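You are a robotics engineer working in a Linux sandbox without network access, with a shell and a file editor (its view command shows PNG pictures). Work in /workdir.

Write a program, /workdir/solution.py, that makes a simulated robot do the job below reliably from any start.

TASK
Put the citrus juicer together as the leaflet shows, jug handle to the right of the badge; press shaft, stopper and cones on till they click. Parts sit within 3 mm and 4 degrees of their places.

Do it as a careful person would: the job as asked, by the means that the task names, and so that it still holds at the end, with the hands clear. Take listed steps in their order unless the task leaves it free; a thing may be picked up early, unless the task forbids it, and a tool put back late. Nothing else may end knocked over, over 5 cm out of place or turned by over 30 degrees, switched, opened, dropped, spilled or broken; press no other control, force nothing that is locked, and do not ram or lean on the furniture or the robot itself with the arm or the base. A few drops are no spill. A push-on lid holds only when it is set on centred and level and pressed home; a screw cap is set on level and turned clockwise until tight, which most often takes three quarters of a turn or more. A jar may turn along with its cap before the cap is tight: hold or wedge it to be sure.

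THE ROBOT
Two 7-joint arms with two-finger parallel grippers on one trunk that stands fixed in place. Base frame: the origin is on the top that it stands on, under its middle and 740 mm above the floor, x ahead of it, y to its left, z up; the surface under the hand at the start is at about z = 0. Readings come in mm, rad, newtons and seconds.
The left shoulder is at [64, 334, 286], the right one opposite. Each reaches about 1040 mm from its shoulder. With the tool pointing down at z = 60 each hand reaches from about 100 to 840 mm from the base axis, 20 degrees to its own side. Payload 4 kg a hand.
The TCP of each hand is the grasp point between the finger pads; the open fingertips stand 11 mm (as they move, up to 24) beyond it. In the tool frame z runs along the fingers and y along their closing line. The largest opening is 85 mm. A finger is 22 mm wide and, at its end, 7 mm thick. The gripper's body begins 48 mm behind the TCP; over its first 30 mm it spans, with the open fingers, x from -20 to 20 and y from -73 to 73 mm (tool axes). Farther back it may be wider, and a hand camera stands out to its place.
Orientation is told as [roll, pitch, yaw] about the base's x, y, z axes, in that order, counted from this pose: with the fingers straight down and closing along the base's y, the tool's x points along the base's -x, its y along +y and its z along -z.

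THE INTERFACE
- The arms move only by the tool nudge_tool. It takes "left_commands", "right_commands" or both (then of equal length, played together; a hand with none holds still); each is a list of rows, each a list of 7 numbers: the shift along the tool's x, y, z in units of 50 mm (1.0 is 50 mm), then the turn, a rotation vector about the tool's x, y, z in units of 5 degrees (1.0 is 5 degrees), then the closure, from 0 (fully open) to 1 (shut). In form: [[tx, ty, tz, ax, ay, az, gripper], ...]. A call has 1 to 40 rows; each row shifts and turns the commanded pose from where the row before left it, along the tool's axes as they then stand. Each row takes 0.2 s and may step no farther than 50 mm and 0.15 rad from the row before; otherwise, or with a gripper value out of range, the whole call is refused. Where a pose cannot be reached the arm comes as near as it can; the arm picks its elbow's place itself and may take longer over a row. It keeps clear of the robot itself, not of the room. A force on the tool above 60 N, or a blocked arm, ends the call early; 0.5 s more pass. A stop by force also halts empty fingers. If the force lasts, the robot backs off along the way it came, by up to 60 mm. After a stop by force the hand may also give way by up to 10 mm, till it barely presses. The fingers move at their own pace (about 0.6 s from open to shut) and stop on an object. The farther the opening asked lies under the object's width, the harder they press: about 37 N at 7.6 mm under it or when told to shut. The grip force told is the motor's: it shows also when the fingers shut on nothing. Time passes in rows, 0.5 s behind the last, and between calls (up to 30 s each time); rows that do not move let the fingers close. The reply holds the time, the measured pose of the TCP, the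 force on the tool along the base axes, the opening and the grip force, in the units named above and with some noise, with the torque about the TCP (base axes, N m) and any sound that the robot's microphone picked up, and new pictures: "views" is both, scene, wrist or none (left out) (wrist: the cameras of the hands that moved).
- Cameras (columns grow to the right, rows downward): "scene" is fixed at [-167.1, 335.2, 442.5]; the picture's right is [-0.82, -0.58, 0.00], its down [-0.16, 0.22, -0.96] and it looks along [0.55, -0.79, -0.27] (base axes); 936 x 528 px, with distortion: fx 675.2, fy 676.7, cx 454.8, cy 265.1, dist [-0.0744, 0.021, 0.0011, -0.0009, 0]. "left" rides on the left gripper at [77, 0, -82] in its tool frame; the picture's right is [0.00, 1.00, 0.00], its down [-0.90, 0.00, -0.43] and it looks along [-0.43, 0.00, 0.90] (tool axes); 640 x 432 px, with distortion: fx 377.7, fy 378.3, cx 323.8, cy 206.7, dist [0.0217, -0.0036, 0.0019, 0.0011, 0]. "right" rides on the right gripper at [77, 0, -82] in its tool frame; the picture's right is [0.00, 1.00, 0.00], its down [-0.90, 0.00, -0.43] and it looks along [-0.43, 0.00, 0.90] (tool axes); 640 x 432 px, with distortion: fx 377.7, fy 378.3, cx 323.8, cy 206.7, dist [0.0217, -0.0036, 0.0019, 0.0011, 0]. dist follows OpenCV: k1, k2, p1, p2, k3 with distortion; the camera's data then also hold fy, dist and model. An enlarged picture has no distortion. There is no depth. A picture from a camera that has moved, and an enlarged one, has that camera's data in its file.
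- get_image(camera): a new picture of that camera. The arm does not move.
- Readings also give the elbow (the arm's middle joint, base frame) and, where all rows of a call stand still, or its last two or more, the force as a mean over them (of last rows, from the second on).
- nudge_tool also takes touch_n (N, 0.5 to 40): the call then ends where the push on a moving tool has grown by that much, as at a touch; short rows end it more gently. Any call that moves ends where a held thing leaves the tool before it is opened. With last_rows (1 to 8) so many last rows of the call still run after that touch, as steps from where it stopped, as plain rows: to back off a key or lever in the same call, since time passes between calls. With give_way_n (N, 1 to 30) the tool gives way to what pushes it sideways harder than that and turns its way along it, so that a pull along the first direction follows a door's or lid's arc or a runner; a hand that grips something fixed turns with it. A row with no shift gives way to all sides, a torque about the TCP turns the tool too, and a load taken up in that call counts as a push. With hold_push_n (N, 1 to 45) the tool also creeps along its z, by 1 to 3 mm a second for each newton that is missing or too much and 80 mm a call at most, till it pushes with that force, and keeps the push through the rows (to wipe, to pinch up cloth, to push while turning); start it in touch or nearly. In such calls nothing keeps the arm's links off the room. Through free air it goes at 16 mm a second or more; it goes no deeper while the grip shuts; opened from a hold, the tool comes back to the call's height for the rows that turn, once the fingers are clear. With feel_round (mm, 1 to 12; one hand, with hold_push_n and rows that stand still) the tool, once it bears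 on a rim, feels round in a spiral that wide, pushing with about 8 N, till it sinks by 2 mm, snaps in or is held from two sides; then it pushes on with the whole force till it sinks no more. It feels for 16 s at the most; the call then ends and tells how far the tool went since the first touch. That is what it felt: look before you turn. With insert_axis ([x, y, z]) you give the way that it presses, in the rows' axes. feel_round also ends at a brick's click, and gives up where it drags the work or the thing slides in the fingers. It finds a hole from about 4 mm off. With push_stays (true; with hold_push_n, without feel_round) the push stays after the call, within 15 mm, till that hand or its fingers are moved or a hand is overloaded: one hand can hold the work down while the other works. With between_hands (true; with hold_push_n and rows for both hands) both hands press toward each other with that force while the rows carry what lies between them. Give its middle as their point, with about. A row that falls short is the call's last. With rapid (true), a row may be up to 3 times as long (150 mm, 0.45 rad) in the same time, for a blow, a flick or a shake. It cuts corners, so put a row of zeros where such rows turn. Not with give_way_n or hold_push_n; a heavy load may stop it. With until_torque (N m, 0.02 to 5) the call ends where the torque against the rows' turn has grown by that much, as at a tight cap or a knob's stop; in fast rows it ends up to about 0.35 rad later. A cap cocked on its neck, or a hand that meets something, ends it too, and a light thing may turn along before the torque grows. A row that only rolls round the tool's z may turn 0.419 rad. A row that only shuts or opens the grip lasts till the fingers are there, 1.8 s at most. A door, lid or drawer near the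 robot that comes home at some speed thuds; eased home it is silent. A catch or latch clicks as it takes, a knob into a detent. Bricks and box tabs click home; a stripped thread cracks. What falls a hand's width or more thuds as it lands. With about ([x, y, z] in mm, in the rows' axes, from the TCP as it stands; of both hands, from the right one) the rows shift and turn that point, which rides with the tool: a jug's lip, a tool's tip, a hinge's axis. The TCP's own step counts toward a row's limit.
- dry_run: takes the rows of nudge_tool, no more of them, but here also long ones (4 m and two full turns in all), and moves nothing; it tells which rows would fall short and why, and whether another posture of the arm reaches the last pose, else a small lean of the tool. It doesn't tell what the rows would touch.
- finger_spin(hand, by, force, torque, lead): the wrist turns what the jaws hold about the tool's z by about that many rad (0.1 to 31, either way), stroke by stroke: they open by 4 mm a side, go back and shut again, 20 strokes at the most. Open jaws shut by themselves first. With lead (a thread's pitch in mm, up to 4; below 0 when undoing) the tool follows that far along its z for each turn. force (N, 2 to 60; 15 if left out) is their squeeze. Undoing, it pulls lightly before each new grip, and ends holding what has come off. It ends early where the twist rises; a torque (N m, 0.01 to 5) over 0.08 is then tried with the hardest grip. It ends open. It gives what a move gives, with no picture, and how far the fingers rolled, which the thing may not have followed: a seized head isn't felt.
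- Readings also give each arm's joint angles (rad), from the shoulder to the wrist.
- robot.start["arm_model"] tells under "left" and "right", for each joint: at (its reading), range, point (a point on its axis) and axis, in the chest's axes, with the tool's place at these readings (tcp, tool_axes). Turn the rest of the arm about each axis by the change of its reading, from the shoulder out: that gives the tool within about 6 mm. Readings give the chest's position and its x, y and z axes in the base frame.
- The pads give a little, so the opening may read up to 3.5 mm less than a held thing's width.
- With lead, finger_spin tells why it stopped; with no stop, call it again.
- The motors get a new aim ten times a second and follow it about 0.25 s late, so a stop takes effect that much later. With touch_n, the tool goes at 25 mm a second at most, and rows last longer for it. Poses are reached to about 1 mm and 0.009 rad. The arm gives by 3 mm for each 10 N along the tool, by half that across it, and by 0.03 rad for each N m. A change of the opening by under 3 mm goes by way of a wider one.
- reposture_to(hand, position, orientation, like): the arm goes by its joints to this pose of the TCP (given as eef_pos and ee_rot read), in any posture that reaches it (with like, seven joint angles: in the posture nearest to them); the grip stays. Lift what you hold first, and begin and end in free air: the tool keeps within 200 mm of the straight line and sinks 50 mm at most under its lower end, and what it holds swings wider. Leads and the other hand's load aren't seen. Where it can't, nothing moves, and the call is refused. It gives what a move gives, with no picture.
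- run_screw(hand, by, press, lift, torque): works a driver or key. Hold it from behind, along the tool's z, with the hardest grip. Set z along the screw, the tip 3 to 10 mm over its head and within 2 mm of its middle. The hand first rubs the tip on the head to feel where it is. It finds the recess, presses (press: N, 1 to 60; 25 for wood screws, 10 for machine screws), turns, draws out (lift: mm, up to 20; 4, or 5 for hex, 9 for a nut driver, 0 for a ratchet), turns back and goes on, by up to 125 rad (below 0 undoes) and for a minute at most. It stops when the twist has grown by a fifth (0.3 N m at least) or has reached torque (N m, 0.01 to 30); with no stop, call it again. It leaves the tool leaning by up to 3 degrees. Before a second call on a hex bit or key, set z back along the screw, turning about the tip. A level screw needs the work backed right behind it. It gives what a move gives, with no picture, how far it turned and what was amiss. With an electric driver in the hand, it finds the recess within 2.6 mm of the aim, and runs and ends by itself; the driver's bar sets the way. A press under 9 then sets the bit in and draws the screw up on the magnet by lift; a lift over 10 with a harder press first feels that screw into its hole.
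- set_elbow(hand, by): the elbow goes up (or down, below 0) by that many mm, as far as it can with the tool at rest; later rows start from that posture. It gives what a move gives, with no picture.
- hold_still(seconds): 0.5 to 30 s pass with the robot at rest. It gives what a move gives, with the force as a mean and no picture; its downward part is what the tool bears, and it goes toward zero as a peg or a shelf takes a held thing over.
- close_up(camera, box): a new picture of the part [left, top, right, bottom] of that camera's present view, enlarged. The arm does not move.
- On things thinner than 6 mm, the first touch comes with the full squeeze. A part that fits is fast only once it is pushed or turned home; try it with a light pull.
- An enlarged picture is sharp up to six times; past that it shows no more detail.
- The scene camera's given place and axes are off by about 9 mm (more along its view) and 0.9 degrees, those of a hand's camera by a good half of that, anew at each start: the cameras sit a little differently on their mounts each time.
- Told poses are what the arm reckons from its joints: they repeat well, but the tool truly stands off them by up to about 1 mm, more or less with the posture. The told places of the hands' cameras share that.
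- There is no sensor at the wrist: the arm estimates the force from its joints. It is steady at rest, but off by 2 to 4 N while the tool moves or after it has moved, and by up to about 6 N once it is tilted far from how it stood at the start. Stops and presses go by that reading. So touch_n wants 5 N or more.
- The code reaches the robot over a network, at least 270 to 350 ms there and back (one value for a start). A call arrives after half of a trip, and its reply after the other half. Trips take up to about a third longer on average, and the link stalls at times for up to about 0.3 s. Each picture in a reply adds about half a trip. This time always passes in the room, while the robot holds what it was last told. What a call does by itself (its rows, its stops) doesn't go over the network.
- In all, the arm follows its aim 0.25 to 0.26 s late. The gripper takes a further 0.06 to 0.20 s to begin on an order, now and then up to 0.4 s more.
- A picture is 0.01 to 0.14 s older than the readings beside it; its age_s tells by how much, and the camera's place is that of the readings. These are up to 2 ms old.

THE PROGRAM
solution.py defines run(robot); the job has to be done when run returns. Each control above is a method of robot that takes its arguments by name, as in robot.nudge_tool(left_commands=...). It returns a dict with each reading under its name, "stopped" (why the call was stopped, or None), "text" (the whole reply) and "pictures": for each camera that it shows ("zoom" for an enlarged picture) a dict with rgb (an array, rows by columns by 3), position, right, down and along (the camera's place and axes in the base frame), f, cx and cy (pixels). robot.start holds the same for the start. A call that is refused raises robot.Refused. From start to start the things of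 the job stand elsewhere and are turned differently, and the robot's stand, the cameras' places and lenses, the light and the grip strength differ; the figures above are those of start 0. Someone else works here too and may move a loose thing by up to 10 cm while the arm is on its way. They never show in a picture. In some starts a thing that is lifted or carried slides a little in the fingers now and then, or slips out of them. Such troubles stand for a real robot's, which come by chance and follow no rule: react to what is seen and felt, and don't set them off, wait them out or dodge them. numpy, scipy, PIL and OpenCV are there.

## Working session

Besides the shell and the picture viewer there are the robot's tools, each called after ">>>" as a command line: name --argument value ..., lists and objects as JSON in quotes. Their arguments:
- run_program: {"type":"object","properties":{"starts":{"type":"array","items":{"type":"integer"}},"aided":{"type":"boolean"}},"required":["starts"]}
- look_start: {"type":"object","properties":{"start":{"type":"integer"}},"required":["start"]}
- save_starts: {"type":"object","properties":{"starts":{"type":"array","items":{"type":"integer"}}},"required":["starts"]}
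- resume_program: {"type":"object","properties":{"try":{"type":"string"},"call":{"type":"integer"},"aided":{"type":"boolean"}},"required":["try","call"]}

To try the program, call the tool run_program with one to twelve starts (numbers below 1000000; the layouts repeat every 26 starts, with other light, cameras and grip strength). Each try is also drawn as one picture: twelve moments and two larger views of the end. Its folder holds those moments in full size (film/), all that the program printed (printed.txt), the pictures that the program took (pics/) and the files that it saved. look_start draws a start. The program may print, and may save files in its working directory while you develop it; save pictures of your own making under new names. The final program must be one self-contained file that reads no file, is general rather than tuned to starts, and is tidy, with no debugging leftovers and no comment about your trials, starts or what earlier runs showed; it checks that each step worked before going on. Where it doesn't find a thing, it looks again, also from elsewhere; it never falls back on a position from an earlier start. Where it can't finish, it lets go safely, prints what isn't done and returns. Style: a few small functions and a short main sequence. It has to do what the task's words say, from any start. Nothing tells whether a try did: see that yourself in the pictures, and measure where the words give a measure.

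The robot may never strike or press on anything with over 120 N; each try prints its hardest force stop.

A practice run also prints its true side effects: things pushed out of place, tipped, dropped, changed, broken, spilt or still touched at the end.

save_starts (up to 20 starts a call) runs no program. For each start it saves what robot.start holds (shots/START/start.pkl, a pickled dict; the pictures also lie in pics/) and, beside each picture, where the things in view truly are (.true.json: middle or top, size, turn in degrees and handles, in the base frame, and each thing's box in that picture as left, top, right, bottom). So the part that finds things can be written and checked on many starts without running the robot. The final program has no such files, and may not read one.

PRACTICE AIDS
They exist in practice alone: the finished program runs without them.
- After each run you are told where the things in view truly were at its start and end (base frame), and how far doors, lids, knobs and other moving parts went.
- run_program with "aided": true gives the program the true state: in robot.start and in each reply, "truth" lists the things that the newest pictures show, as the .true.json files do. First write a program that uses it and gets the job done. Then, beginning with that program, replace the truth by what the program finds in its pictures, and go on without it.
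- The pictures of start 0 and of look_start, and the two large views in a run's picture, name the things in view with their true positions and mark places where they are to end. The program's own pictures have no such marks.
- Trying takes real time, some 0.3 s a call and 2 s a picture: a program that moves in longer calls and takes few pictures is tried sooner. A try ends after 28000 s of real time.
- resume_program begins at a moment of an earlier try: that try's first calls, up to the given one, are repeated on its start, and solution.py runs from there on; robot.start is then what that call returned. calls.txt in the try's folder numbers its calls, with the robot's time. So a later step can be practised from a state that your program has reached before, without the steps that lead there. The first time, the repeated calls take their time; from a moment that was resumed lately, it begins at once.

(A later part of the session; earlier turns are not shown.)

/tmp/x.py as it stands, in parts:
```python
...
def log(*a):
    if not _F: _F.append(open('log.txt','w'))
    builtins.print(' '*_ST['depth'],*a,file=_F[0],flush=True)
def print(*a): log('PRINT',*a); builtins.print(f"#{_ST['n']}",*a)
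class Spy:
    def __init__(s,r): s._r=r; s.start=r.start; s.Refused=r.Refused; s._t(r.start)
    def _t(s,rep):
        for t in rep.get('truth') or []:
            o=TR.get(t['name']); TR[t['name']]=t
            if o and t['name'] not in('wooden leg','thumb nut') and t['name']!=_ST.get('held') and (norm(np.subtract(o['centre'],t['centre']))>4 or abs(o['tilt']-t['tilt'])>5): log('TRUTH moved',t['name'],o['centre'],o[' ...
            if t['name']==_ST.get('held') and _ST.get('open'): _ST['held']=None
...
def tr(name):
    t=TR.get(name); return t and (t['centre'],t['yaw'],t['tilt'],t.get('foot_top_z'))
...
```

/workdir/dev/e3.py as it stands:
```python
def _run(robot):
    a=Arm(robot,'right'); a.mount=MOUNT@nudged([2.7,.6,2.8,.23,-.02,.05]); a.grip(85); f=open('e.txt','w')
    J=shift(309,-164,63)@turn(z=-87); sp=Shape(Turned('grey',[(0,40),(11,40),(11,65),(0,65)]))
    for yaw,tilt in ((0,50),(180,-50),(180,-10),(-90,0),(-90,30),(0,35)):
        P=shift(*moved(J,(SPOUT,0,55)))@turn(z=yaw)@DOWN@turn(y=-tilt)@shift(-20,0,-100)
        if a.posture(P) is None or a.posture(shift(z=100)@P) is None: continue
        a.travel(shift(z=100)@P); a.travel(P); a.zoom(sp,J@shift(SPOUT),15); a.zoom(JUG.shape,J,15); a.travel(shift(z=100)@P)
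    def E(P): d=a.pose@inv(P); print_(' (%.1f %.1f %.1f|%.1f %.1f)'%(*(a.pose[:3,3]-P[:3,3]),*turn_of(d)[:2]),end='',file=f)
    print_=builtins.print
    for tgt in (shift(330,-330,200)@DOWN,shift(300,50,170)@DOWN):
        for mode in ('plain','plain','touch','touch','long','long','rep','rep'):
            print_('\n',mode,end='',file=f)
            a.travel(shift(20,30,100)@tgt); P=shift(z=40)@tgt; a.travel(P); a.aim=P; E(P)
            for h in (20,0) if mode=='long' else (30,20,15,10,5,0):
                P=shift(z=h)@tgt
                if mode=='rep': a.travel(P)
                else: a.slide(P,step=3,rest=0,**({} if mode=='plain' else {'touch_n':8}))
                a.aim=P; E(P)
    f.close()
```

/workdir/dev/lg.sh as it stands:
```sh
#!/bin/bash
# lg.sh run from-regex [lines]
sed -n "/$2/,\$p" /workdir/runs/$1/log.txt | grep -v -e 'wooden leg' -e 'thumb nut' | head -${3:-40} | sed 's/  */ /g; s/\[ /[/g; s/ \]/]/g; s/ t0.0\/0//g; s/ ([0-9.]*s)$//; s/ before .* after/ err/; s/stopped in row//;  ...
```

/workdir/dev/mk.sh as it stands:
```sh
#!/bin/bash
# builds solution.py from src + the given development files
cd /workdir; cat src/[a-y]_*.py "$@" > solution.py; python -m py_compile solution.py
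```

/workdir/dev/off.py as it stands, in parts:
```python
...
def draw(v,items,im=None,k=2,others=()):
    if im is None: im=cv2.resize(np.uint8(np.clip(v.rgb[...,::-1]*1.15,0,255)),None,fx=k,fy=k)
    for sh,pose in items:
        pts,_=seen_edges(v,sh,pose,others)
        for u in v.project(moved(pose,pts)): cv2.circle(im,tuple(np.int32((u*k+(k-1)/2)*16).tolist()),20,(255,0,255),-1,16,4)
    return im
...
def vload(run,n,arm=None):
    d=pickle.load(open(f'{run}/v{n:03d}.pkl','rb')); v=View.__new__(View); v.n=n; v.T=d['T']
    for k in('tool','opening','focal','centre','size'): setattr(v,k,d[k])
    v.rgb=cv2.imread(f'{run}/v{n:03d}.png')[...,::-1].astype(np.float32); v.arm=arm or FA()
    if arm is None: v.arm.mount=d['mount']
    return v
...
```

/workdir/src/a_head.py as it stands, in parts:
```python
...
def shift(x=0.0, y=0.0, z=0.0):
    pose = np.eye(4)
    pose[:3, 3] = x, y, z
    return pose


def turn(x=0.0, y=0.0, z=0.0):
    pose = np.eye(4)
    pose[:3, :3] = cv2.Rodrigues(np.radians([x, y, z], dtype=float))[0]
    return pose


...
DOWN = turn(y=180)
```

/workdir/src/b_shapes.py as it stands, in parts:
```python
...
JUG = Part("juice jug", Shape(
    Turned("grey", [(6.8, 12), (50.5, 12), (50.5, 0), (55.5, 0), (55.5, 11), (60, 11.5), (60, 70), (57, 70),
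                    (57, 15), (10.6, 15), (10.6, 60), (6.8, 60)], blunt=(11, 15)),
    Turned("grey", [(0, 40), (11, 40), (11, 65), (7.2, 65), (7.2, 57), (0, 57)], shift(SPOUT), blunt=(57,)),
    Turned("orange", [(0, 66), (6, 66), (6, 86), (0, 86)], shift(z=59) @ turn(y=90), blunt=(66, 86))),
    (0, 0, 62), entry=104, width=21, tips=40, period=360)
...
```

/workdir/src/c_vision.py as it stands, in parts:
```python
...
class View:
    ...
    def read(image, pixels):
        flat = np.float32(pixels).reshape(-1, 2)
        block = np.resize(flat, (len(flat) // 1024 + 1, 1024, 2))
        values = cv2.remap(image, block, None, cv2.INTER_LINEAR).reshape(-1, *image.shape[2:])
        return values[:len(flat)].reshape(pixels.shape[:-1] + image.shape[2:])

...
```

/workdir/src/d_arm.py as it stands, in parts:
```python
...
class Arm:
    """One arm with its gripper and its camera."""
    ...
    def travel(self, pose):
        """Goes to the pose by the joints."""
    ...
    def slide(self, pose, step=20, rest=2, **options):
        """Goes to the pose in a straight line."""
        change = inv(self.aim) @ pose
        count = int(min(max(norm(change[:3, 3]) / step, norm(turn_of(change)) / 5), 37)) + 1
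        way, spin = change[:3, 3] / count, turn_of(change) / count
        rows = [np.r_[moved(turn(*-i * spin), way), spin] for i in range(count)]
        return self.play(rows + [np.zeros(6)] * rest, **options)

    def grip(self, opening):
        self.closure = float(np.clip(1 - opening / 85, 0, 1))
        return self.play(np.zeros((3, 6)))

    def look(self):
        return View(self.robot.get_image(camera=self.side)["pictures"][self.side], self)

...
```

```bash
cd /workdir && d=$(ls -t runs | head -1); cat runs/$d/e.txt; echo; cat > dev/t9.py <<'E'
exec(open('dev/off.py').read())
run='runs/016_start11'; V=[vload(run,int(f[-7:-4])) for f in sorted(glob.glob(run+'/v*.png'))]
J=shift(309.3,-163.7,63)@turn(z=-87.3); print(V[0].T['juice jug'])
ims=[cv2.resize(draw(v,[(JUG.shape,J)],k=1),(560,380)) for v in V]
ims=(ims[::2]+ims[1::2])[:6]
cv2.imwrite('dev/v.png',np.vstack([np.hstack(ims[:3]),np.hstack(ims[3:])]))
E
python dev/t9.py
```

```text
Traceback (most recent call last):
  File "/workdir/dev/t9.py", line 3, in <module>
    J=shift(309.3,-163.7,63)@turn(z=-87.3); print(V[0].T['juice jug'])
                                                  ~^^^
IndexError: list index out of range
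```

View /workdir/dev/v.png

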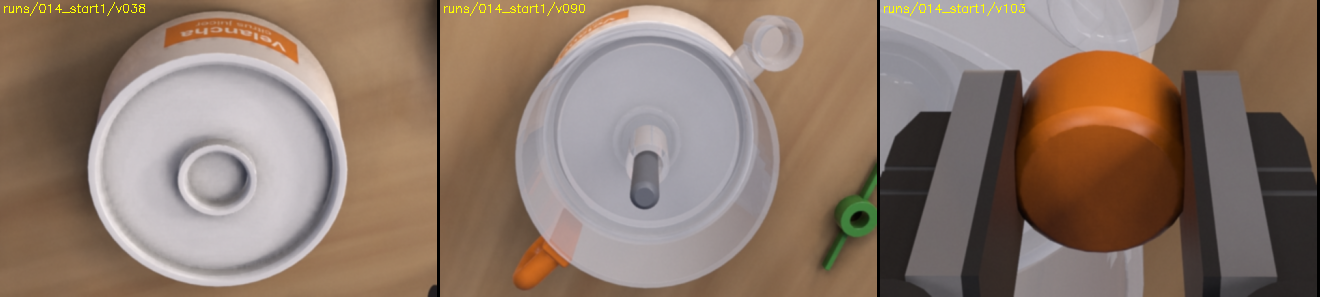

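```bash
cd /workdir && python - <<'E'
s=open('dev/dbg.py').read()
s=s.replace("    def __init__(s,r): s._r=r; s.start=r.start; s.Refused=r.Refused; s._t(r.start)\n","""    def __init__(s,r):
        s._r=r; s.start=dict(r.start); s.Refused=r.Refused; s._t(r.start)
        if 'right' not in s.start['pictures']: s.start['pictures']={c:r.get_image(camera=c)['pictures'][c] for c in('left','right')}
""")
open('dev/dbg.py','w').write(s)
E
cat dev/dbg.py dev/e3.py > /tmp/x.py; dev/mk.sh /tmp/x.py; sed -i 's/016_start11/017_start11/; s/309.3,-163.7,63/309.4,-164.8,62/' dev/t9.py
```

```text
(no output)
```

>>> resume_program --try "014_start11" --call 81 --aided true

```text
start 11: the program ran to its end; ended at 264 s after 33 calls; force stops 0; side effects: none; picture: runs/017_start11/film.png
truly, at the start (base frame, mm): juicer base middle [309.0, -164.0, 35.0], turned -89.0 degrees; juice jug middle [322.0, -566.0, 35.0], turned -7.0 degrees; fine juice sieve middle [181.0, 12.0, 14.0], turned 52.0 degrees; pulp strainer middle [442.0, 56.0, 17.0], turned -108.0 degrees; pulp wiper middle [488.0, -214.0, 8.0], turned 107.0 degrees; dust cover middle [305.0, -391.0, 37.0], turned 151.0 degrees; drive shaft middle [330.0, 115.0, 52.0], turned 8.0 degrees; spout stopper middle [463.0, -385.0, 11.0], turned 68.0 degrees; small reamer cone middle [406.0, 195.0, 20.0], turned 41.0 degrees; large reamer cone middle [560.0, -489.0, 27.0], turned 9.0 degrees; juicer leaflet middle [630.0, -175.0, 133.0], turned -90.0 degrees; press spindle middle [325.0, 335.0, 31.0], turned -90.0 degrees; spindle holder middle [325.0, 335.0, 15.0], turned -90.0 degrees; wooden leg middle [300.0, 420.0, 30.0], turned -90.0 degrees
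truly, at the end (base frame, mm): juicer base middle [309.0, -164.0, 35.0], turned -89.0 degrees; juice jug middle [310.0, -171.0, 97.0], turned -87.0 degrees; fine juice sieve middle [181.0, 12.0, 14.0], turned 52.0 degrees; pulp strainer middle [442.0, 56.0, 17.0], turned -108.0 degrees; pulp wiper middle [488.0, -214.0, 8.0], turned 107.0 degrees; dust cover middle [305.0, -391.0, 37.0], turned 151.0 degrees; drive shaft middle [309.0, -164.0, 114.0], turned -38.0 degrees; spout stopper middle [463.0, -385.0, 11.0], turned 68.0 degrees; small reamer cone middle [406.0, 195.0, 20.0], turned 41.0 degrees; large reamer cone middle [560.0, -489.0, 27.0], turned 9.0 degrees; wooden leg middle [300.0, 540.0, 30.0], turned -90.0 degrees; juicer leaflet middle [630.0, -175.0, 133.0], turned -90.0 degrees; wooden leg middle [300.0, 480.0, 30.0], turned -90.0 degrees; pasta press base middle [320.0, 670.0, 48.0], turned -90.0 degrees; thumb nut middle [235.0, 480.0, 7.0], turned -90.0 degrees
#31 CRASH TypeError("unsupported operand type(s) for *: 'NoneType' and 'int'")
#31 BAD ['stopper 356.8 0 0', 'sieve 247.8 0 0']
```

```bash
cd /workdir && d=$(ls -t runs | head -1); cat runs/$d/e.txt; echo; python dev/t9.py
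```

```text
 plain
{'name': 'juice jug', 'centre': [310.0, -171.0, 97.0], 'size': [188.0, 120.0, 70.0], 'yaw': -87.0, 'tilt': 0, 'foot_top_z': [62.0, 132.0], 'handles': [[315.0, -257.0, 103.0]]}
```

```bash
cd /workdir && sed -i 's/shift(330,-330,200)@DOWN,shift(300,50,170)@DOWN/shift(330,-330,200)@turn(z=150)@DOWN,shift(300,50,170)@turn(z=-90)@DOWN/; s/for yaw,tilt in ((0,50).*:/for yaw,tilt in ():/' dev/e3.py; cat dev/dbg.py dev/e3.py > /tmp/x.py; dev/mk.sh /tmp/x.py
```

```text
(no output)
```

View /workdir/dev/v.png

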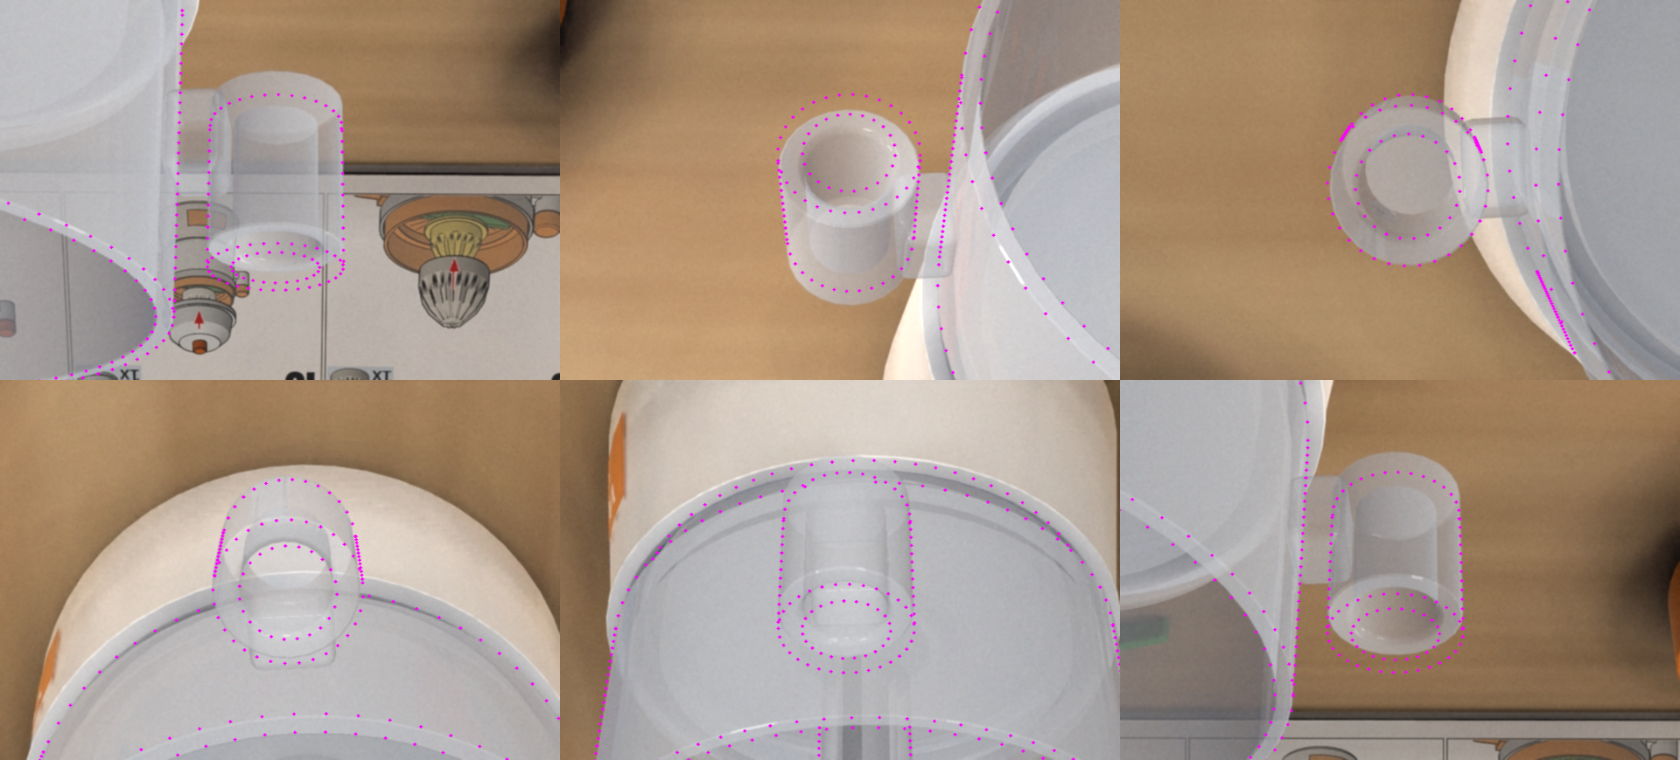

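>>> resume_program --try "014_start11" --call 81 --aided true

```text
start 11: the program ran to its end; ended at 373 s after 115 calls; force stops 0; side effects: none; picture: runs/018_start11/film.png
truly, at the start (base frame, mm): juicer base middle [309.0, -164.0, 35.0], turned -89.0 degrees; juice jug middle [322.0, -566.0, 35.0], turned -7.0 degrees; fine juice sieve middle [181.0, 12.0, 14.0], turned 52.0 degrees; pulp strainer middle [442.0, 56.0, 17.0], turned -108.0 degrees; pulp wiper middle [488.0, -214.0, 8.0], turned 107.0 degrees; dust cover middle [305.0, -391.0, 37.0], turned 151.0 degrees; drive shaft middle [330.0, 115.0, 52.0], turned 8.0 degrees; spout stopper middle [463.0, -385.0, 11.0], turned 68.0 degrees; small reamer cone middle [406.0, 195.0, 20.0], turned 41.0 degrees; large reamer cone middle [560.0, -489.0, 27.0], turned 9.0 degrees; juicer leaflet middle [630.0, -175.0, 133.0], turned -90.0 degrees; press spindle middle [325.0, 335.0, 31.0], turned -90.0 degrees; spindle holder middle [325.0, 335.0, 15.0], turned -90.0 degrees; wooden leg middle [300.0, 420.0, 30.0], turned -90.0 degrees
truly, at the end (base frame, mm): juicer base middle [309.0, -164.0, 35.0], turned -89.0 degrees; juice jug middle [310.0, -171.0, 97.0], turned -87.0 degrees; fine juice sieve middle [181.0, 12.0, 14.0], turned 52.0 degrees; pulp strainer middle [442.0, 56.0, 17.0], turned -108.0 degrees; dust cover middle [305.0, -391.0, 37.0], turned 151.0 degrees; drive shaft middle [309.0, -164.0, 114.0], turned -38.0 degrees; small reamer cone middle [406.0, 195.0, 20.0], turned 41.0 degrees; press spindle middle [325.0, 335.0, 31.0], turned -90.0 degrees; spindle holder middle [325.0, 335.0, 15.0], turned -90.0 degrees; wooden leg middle [300.0, 420.0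, 30.0], turned -90.0 degrees; juicer leaflet middle [630.0, -175.0, 133.0], turned -90.0 degrees; thumb nut middle [235.0, 415.0, 7.0], turned -90.0 degrees; wooden leg middle [300.0, 540.0, 30.0], turned -90.0 degrees; wooden leg middle [300.0, 480.0, 30.0], turned -90.0 degrees; pasta press base middle [320.0, 670.0, 48.0], turned -90.0 degrees; thumb nut middle [235.0, 480.0, 7.0], turned -90.0 degrees
#113 BAD ['stopper 356.8 0 0', 'sieve 247.8 0 0']
```

```bash
cd /workdir && d=$(ls -t runs | head -1); cat runs/$d/e.txt
```

```text
 plain (-0.3 -0.5 -0.3|0.1 -0.0) (0.1 0.1 0.1|0.0 0.0) (0.0 0.2 -0.5|0.0 0.0) (-0.2 0.0 -0.3|0.0 0.0) (0.1 0.0 0.0|0.0 0.0) (0.1 0.0 -0.5|0.0 0.0) (-0.2 0.2 -0.5|0.0 0.0)
 plain (-0.3 -0.4 -0.2|0.1 -0.0) (0.0 -0.2 0.1|0.0 0.0) (-0.1 0.0 -0.1|0.0 0.0) (-0.2 0.3 -0.2|0.0 0.0) (0.2 0.0 -0.1|0.0 0.0) (0.0 0.0 -0.2|0.0 0.0) (0.0 0.3 -0.6|0.0 0.0)
 touch (-0.1 0.3 0.0|0.1 -0.0) (0.2 0.1 0.0|0.0 0.0) (-0.2 0.0 0.0|0.0 0.0) (-0.4 0.3 0.0|0.0 0.0) (0.4 0.0 0.3|0.0 -0.0) (0.2 0.1 -0.4|0.0 0.0) (0.2 0.2 0.0|0.0 0.0)
 touch (-0.1 -0.1 0.1|0.1 -0.0) (-0.1 0.2 -0.1|0.0 0.0) (-0.1 -0.2 -0.1|0.0 0.0) (-0.2 -0.4 -0.3|0.0 0.0) (0.1 -0.3 0.3|0.0 0.0) (-0.4 -0.3 0.1|0.0 0.0) (-0.3 -0.1 0.1|0.0 0.0)
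 long (-0.1 0.1 0.0|0.1 -0.0) (0.2 0.1 -0.4|0.0 0.0) (-0.1 0.0 -0.9|0.0 0.0)
 long (0.2 -0.3 -0.3|0.1 -0.0) (0.2 0.0 -0.1|0.0 0.0) (0.4 0.1 -0.8|0.0 0.0)
 rep (0.0 -0.2 -0.1|0.1 -0.0) (0.1 0.0 0.1|0.0 0.0) (-0.6 0.1 0.1|0.0 0.0) (-0.2 -0.2 0.1|0.0 0.0) (0.2 -0.2 0.3|0.0 0.0) (0.2 0.1 0.2|0.0 0.0) (0.1 -0.1 -0.2|0.0 0.0)
 rep (-0.3 -0.6 0.2|0.1 -0.0) (0.1 -0.2 -0.6|0.0 0.0) (-0.3 0.0 0.0|0.0 0.0) (-0.3 0.3 0.1|0.0 0.0) (0.3 0.3 0.4|0.0 0.0) (-0.1 0.2 0.0|0.0 0.0) (0.1 0.4 0.0|0.0 0.0)
 plain (-0.7 0.2 0.0|0.2 0.0) (-0.4 0.1 0.5|0.1 0.0) (-0.6 -0.1 -0.7|0.1 0.0) (-0.2 0.1 0.2|0.2 0.0) (-0.4 0.2 -0.2|0.1 0.0) (-0.3 0.4 0.2|0.1 0.0) (-0.7 0.5 0.1|0.1 0.0)
 plain (-0.2 -0.8 0.1|0.2 0.0) (-0.1 -0.3 -0.6|0.1 0.0) (-0.2 -0.3 -0.5|0.1 0.0) (0.2 0.3 0.0|0.2 0.0) (0.2 0.2 -0.1|0.1 0.0) (-0.1 -0.5 -0.7|0.2 0.0) (-0.3 -0.5 -0.3|0.1 0.0)
 touch (0.3 -0.3 0.1|0.2 0.0) (-0.1 0.1 -0.1|0.2 0.0) (0.1 -0.1 -0.6|0.1 0.0) (0.0 -0.2 -0.1|0.2 0.0) (-0.2 -0.1 -0.2|0.1 0.0) (0.1 0.2 0.2|0.2 0.0) (-0.4 -0.5 0.0|0.1 0.0)
 touch (0.4 -0.4 0.4|0.2 0.0) (0.7 -0.2 -0.2|0.1 0.0) (0.1 -0.5 -0.4|0.1 0.0) (0.2 -0.3 0.1|0.2 0.0) (0.2 0.1 -0.9|0.1 0.0) (0.3 0.2 -0.1|0.2 0.0) (0.1 -0.3 0.0|0.1 0.0)
 long (-0.3 0.1 0.0|0.2 0.0) (-0.3 -0.3 -0.6|0.1 0.0) (-0.2 -0.5 -0.6|0.1 0.0)
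 long (-0.1 -0.6 -0.2|0.2 0.0) (0.0 -0.2 -0.8|0.1 0.0) (-0.1 -0.7 -0.5|0.1 0.0)
 rep (-0.1 -0.4 0.0|0.2 0.0) (0.1 -0.2 -0.2|0.1 0.0) (0.2 0.2 -0.1|0.1 0.0) (0.6 0.3 0.0|0.2 0.0) (-0.1 -0.6 0.0|0.1 0.0) (0.4 -0.3 0.1|0.2 0.0) (0.2 -0.4 -0.5|0.1 0.0)
 rep (0.2 -0.3 -0.2|0.2 0.0) (0.0 0.1 -0.6|0.1 0.0) (0.3 0.0 -0.2|0.2 0.0) (0.3 0.4 0.1|0.2 0.0) (-0.2 -0.3 0.0|0.2 0.0) (0.3 0.1 -0.1|0.1 0.0) (-0.1 -0.3 -0.6|0.1 0.0)
```

```bash
cd /workdir && cat > dev/e3.py <<'E'

def _run(robot):
    a=Arm(robot,'right'); _ST['part']='drive shaft'
    def T(): a.look(); log('   T',tr('drive shaft'),tr('juicer base'))
    G=shift(309.3,-163.8,175)@turn(z=-60)@DOWN
    a.grip(30); a.travel(shift(z=40)@G); a.aim=shift(z=40)@G; a.slide(G); a.grip(20)
    for d in (4,5,6,7,8,9,10): a.slide(G@shift(0,d),rest=1); a.aim=G@shift(0,d); T()
    a.slide(G); T(); a.grip(0)
    a.slide(shift(z=-5)@G,step=1,rest=0,touch_n=7); T(); a.aim=G
    for d in (1,2,3,5,8): a.slide(shift(z=d)@G,rest=1); a.aim=shift(z=d)@G
    T(); a.slide(shift(z=-5)@G,step=1,rest=0,touch_n=7); a.grip(40); a.slide(shift(z=50)@G)
E
cat dev/dbg.py dev/e3.py > /tmp/x.py; dev/mk.sh /tmp/x.py
```

```text
(no output)
```

>>> resume_program --try "014_start11" --call 58 --aided true

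```text
start 11: the program ran to its end; ended at 178 s after 34 calls; force stops 0; side effects: none; picture: runs/019_start11/film.png
truly, at the start (base frame, mm): juicer base middle [309.0, -164.0, 35.0], turned -89.0 degrees; juice jug middle [322.0, -566.0, 35.0], turned -7.0 degrees; fine juice sieve middle [181.0, 12.0, 14.0], turned 52.0 degrees; pulp strainer middle [442.0, 56.0, 17.0], turned -108.0 degrees; pulp wiper middle [488.0, -214.0, 8.0], turned 107.0 degrees; dust cover middle [305.0, -391.0, 37.0], turned 151.0 degrees; drive shaft middle [330.0, 115.0, 52.0], turned 8.0 degrees; spout stopper middle [463.0, -385.0, 11.0], turned 68.0 degrees; small reamer cone middle [406.0, 195.0, 20.0], turned 41.0 degrees; large reamer cone middle [560.0, -489.0, 27.0], turned 9.0 degrees; juicer leaflet middle [630.0, -175.0, 133.0], turned -90.0 degrees; press spindle middle [325.0, 335.0, 31.0], turned -90.0 degrees; spindle holder middle [325.0, 335.0, 15.0], turned -90.0 degrees; wooden leg middle [300.0, 420.0, 30.0], turned -90.0 degrees
truly, at the end (base frame, mm): juicer base middle [309.0, -164.0, 35.0], turned -89.0 degrees; juice jug middle [322.0, -566.0, 35.0], turned -7.0 degrees; fine juice sieve middle [181.0, 12.0, 14.0], turned 52.0 degrees; pulp strainer middle [442.0, 56.0, 17.0], turned -108.0 degrees; pulp wiper middle [488.0, -214.0, 8.0], turned 107.0 degrees; dust cover middle [305.0, -391.0, 37.0], turned 151.0 degrees; drive shaft middle [309.0, -164.0, 114.0], turned -40.0 degrees; spout stopper middle [463.0, -385.0, 11.0], turned 68.0 degrees; small reamer cone middle [406.0, 195.0, 20.0], turned 41.0 degrees; juicer leaflet middle [630.0, -175.0, 133.0], turned -90.0 degrees; wooden leg middle [300.0, 540.0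, 30.0], turned -90.0 degrees; wooden leg middle [300.0, 480.0, 30.0], turned -90.0 degrees; pasta press base middle [320.0, 670.0, 48.0], turned -90.0 degrees; thumb nut middle [235.0, 480.0, 7.0], turned -90.0 degrees
#32 BAD ['jug 401.3 82 0', 'stopper 356.8 0 0']
```

```bash
cd /workdir && d=$(ls -t runs | head -1); dev/lg.sh $d . 34 | grep -v END | cut -c1-130
```

```text
 #1 t140 nud r [311.7, -169.3, 302.1] [-0.1 0.2 -66.5] F [0.4, -0.6, 0.0] w 30.4 0.0 
 #2 t142 rep r [309.1, -163.6, 214.5] [0.1 0. -60.1] F [0.4, -0.2, 0.3] w 30.4 0.1 
 #3 t144 nud r [309.3, -164.1, 174.8] [0.2 0. -60.1] F [0.3, 1.1, 0.6] w 30.4 0.1 
 #4 t145 nud r [309.3, -164.1, 174.8] [0.2 0. -60.1] F [0.3, 1.4, 0.4] w 20.3 0.1 
 #5 t146 nud r [312.6, -162.1, 174.9] [0.2 0. -60.1] F [0.0, 0.8, 0.0] w 20.3 0.1 
 T ([309.0, -164.0, 114.0], -38.0, 0, [62.0, 166.0]) ([309.0, -164.0, 35.0], -89.0, 0, [0.0, 70.0])
 #7 t148 nud r [313.9, -161.6, 174.8] [0.2 0. -60.1] F [0.5, 0.0, 0.1] w 20.3 0.0 ['heard: pop']
 T ([310.0, -164.0, 114.0], -38.0, 1, [62.0, 166.0]) ([309.0, -164.0, 35.0], -89.0, 0, [0.0, 70.0])
 #9 t150 nud r [314.2, -160.8, 174.8] [0.2 0. -60.1] F [0.4, -0.2, -0.3] w 20.3 0.2 
 T ([310.0, -163.0, 114.0], -38.0, 1, [62.0, 167.0]) ([309.0, -164.0, 35.0], -89.0, 0, [0.0, 70.0])
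 #11 t152 nud r [315.7, -160.3, 174.7] [0.2 0. -60.1] F [0.3, 0.3, -0.1] w 20.3 0.0 
 T ([311.0, -163.0, 114.0], -39.0, 2, [62.0, 167.0]) ([309.0, -164.0, 35.0], -89.0, 0, [0.0, 70.0])
 #13 t153 nud r [315.6, -160.3, 174.8] [0.2 0. -60.1] F [0.2, 0.3, -0.3] w 20.3 0.1 
 T ([311.0, -163.0, 114.0], -39.0, 2, [62.0, 167.0]) ([309.0, -164.0, 35.0], -89.0, 0, [0.0, 70.0])
 #15 t155 nud r [317.1, -159.8, 174.6] [0.2 0. -60.1] F [0.5, 0.3, -0.1] w 20.3 0.1 
 T ([312.0, -163.0, 116.0], -40.0, 3, [63.0, 169.0]) ([309.0, -164.0, 35.0], -89.0, 0, [0.0, 70.0])
 #17 t157 nud r [317.3, -158.7, 174.7] [0.2 0. -60.1] F [0.1, 0.6, -0.2] w 20.3 0.0 
 T ([312.0, -163.0, 116.0], -40.0, 4, [63.0, 169.0]) ([309.0, -164.0, 35.0], -89.0, 0, [0.0, 70.0])
 #19 t159 nud r [309.5, -163.5, 174.5] [0.2 0. -60.1] F [0.3, 0.1, -0.5] w 20.3 0.0 
 T ([309.0, -164.0, 115.0], -40.0, 0, [63.0, 167.0]) ([309.0, -164.0, 35.0], -89.0, 0, [0.0, 70.0])
 #21 t161 nud r [309.4, -164.0, 175.2] [0.2 0.1 -60.1] F [0.4, 0.5, 0.8] w 11.7 37.5 
 #22 t162 nud r [309.3, -164.1, 174.2] [0.2 0. -60.] F [0.8, 0.2, 0.2] w 11.7 38.3 {'touch_n': 7} ['heard: snap', ' 4 : TOUCH']
 T ([309.0, -164.0, 114.0], -40.0, 0, [62.0, 166.0]) ([309.0, -164.0, 35.0], -89.0, 0, [0.0, 70.0])
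 #24 t165 nud r [309.3, -164.2, 174.2] [0.2 0.1 -60.] F [1.3, 0.6, -3.1] w 11.7 37.3 
 #25 t167 nud r [309.3, -164.2, 175.8] [0.1 0. -60.1] F [0.7, 0.6, 0.0] w 11.7 37.3 ['heard: pop']
 #26 t168 nud r [309.5, -163.7, 177.4] [0.1 0. -60.1] F [0.4, 0.3, 0.0] w 11.7 38.1 
 #27 t169 nud r [309.6, -163.7, 179.2] [0.2 0.1 -60.1] F [0.3, 0.8, -0.5] w 11.7 38.0 
 #28 t171 nud r [309.3, -163.7, 182.5] [0.2 0. -60.1] F [0.1, 0.9, -1.3] w 11.7 37.6 
 T ([309.0, -163.0, 122.0], -40.0, 0, [70.0, 174.0]) ([309.0, -164.0, 35.0], -89.0, 0, [0.0, 70.0])
 #30 t174 nud r [309.5, -164.2, 174.3] [0.1 0. -60.] F [-0.1, -1.3, 0.1] w 11.7 38.0 {'touch_n': 7} ['heard: snap', ' 12 : TOUCH']
 #31 t176 nud r [309.3, -164.2, 175.3] [0.1 0. -60.] F [-0.4, -0.6, 1.0] w 40.3 0.1 
 #32 t178 nud r [308.9, -163.6, 225.5] [0.1 0. -60.] F [0.0, -0.1, 1.0] w 40.3 0.1 
 cpu 0
```

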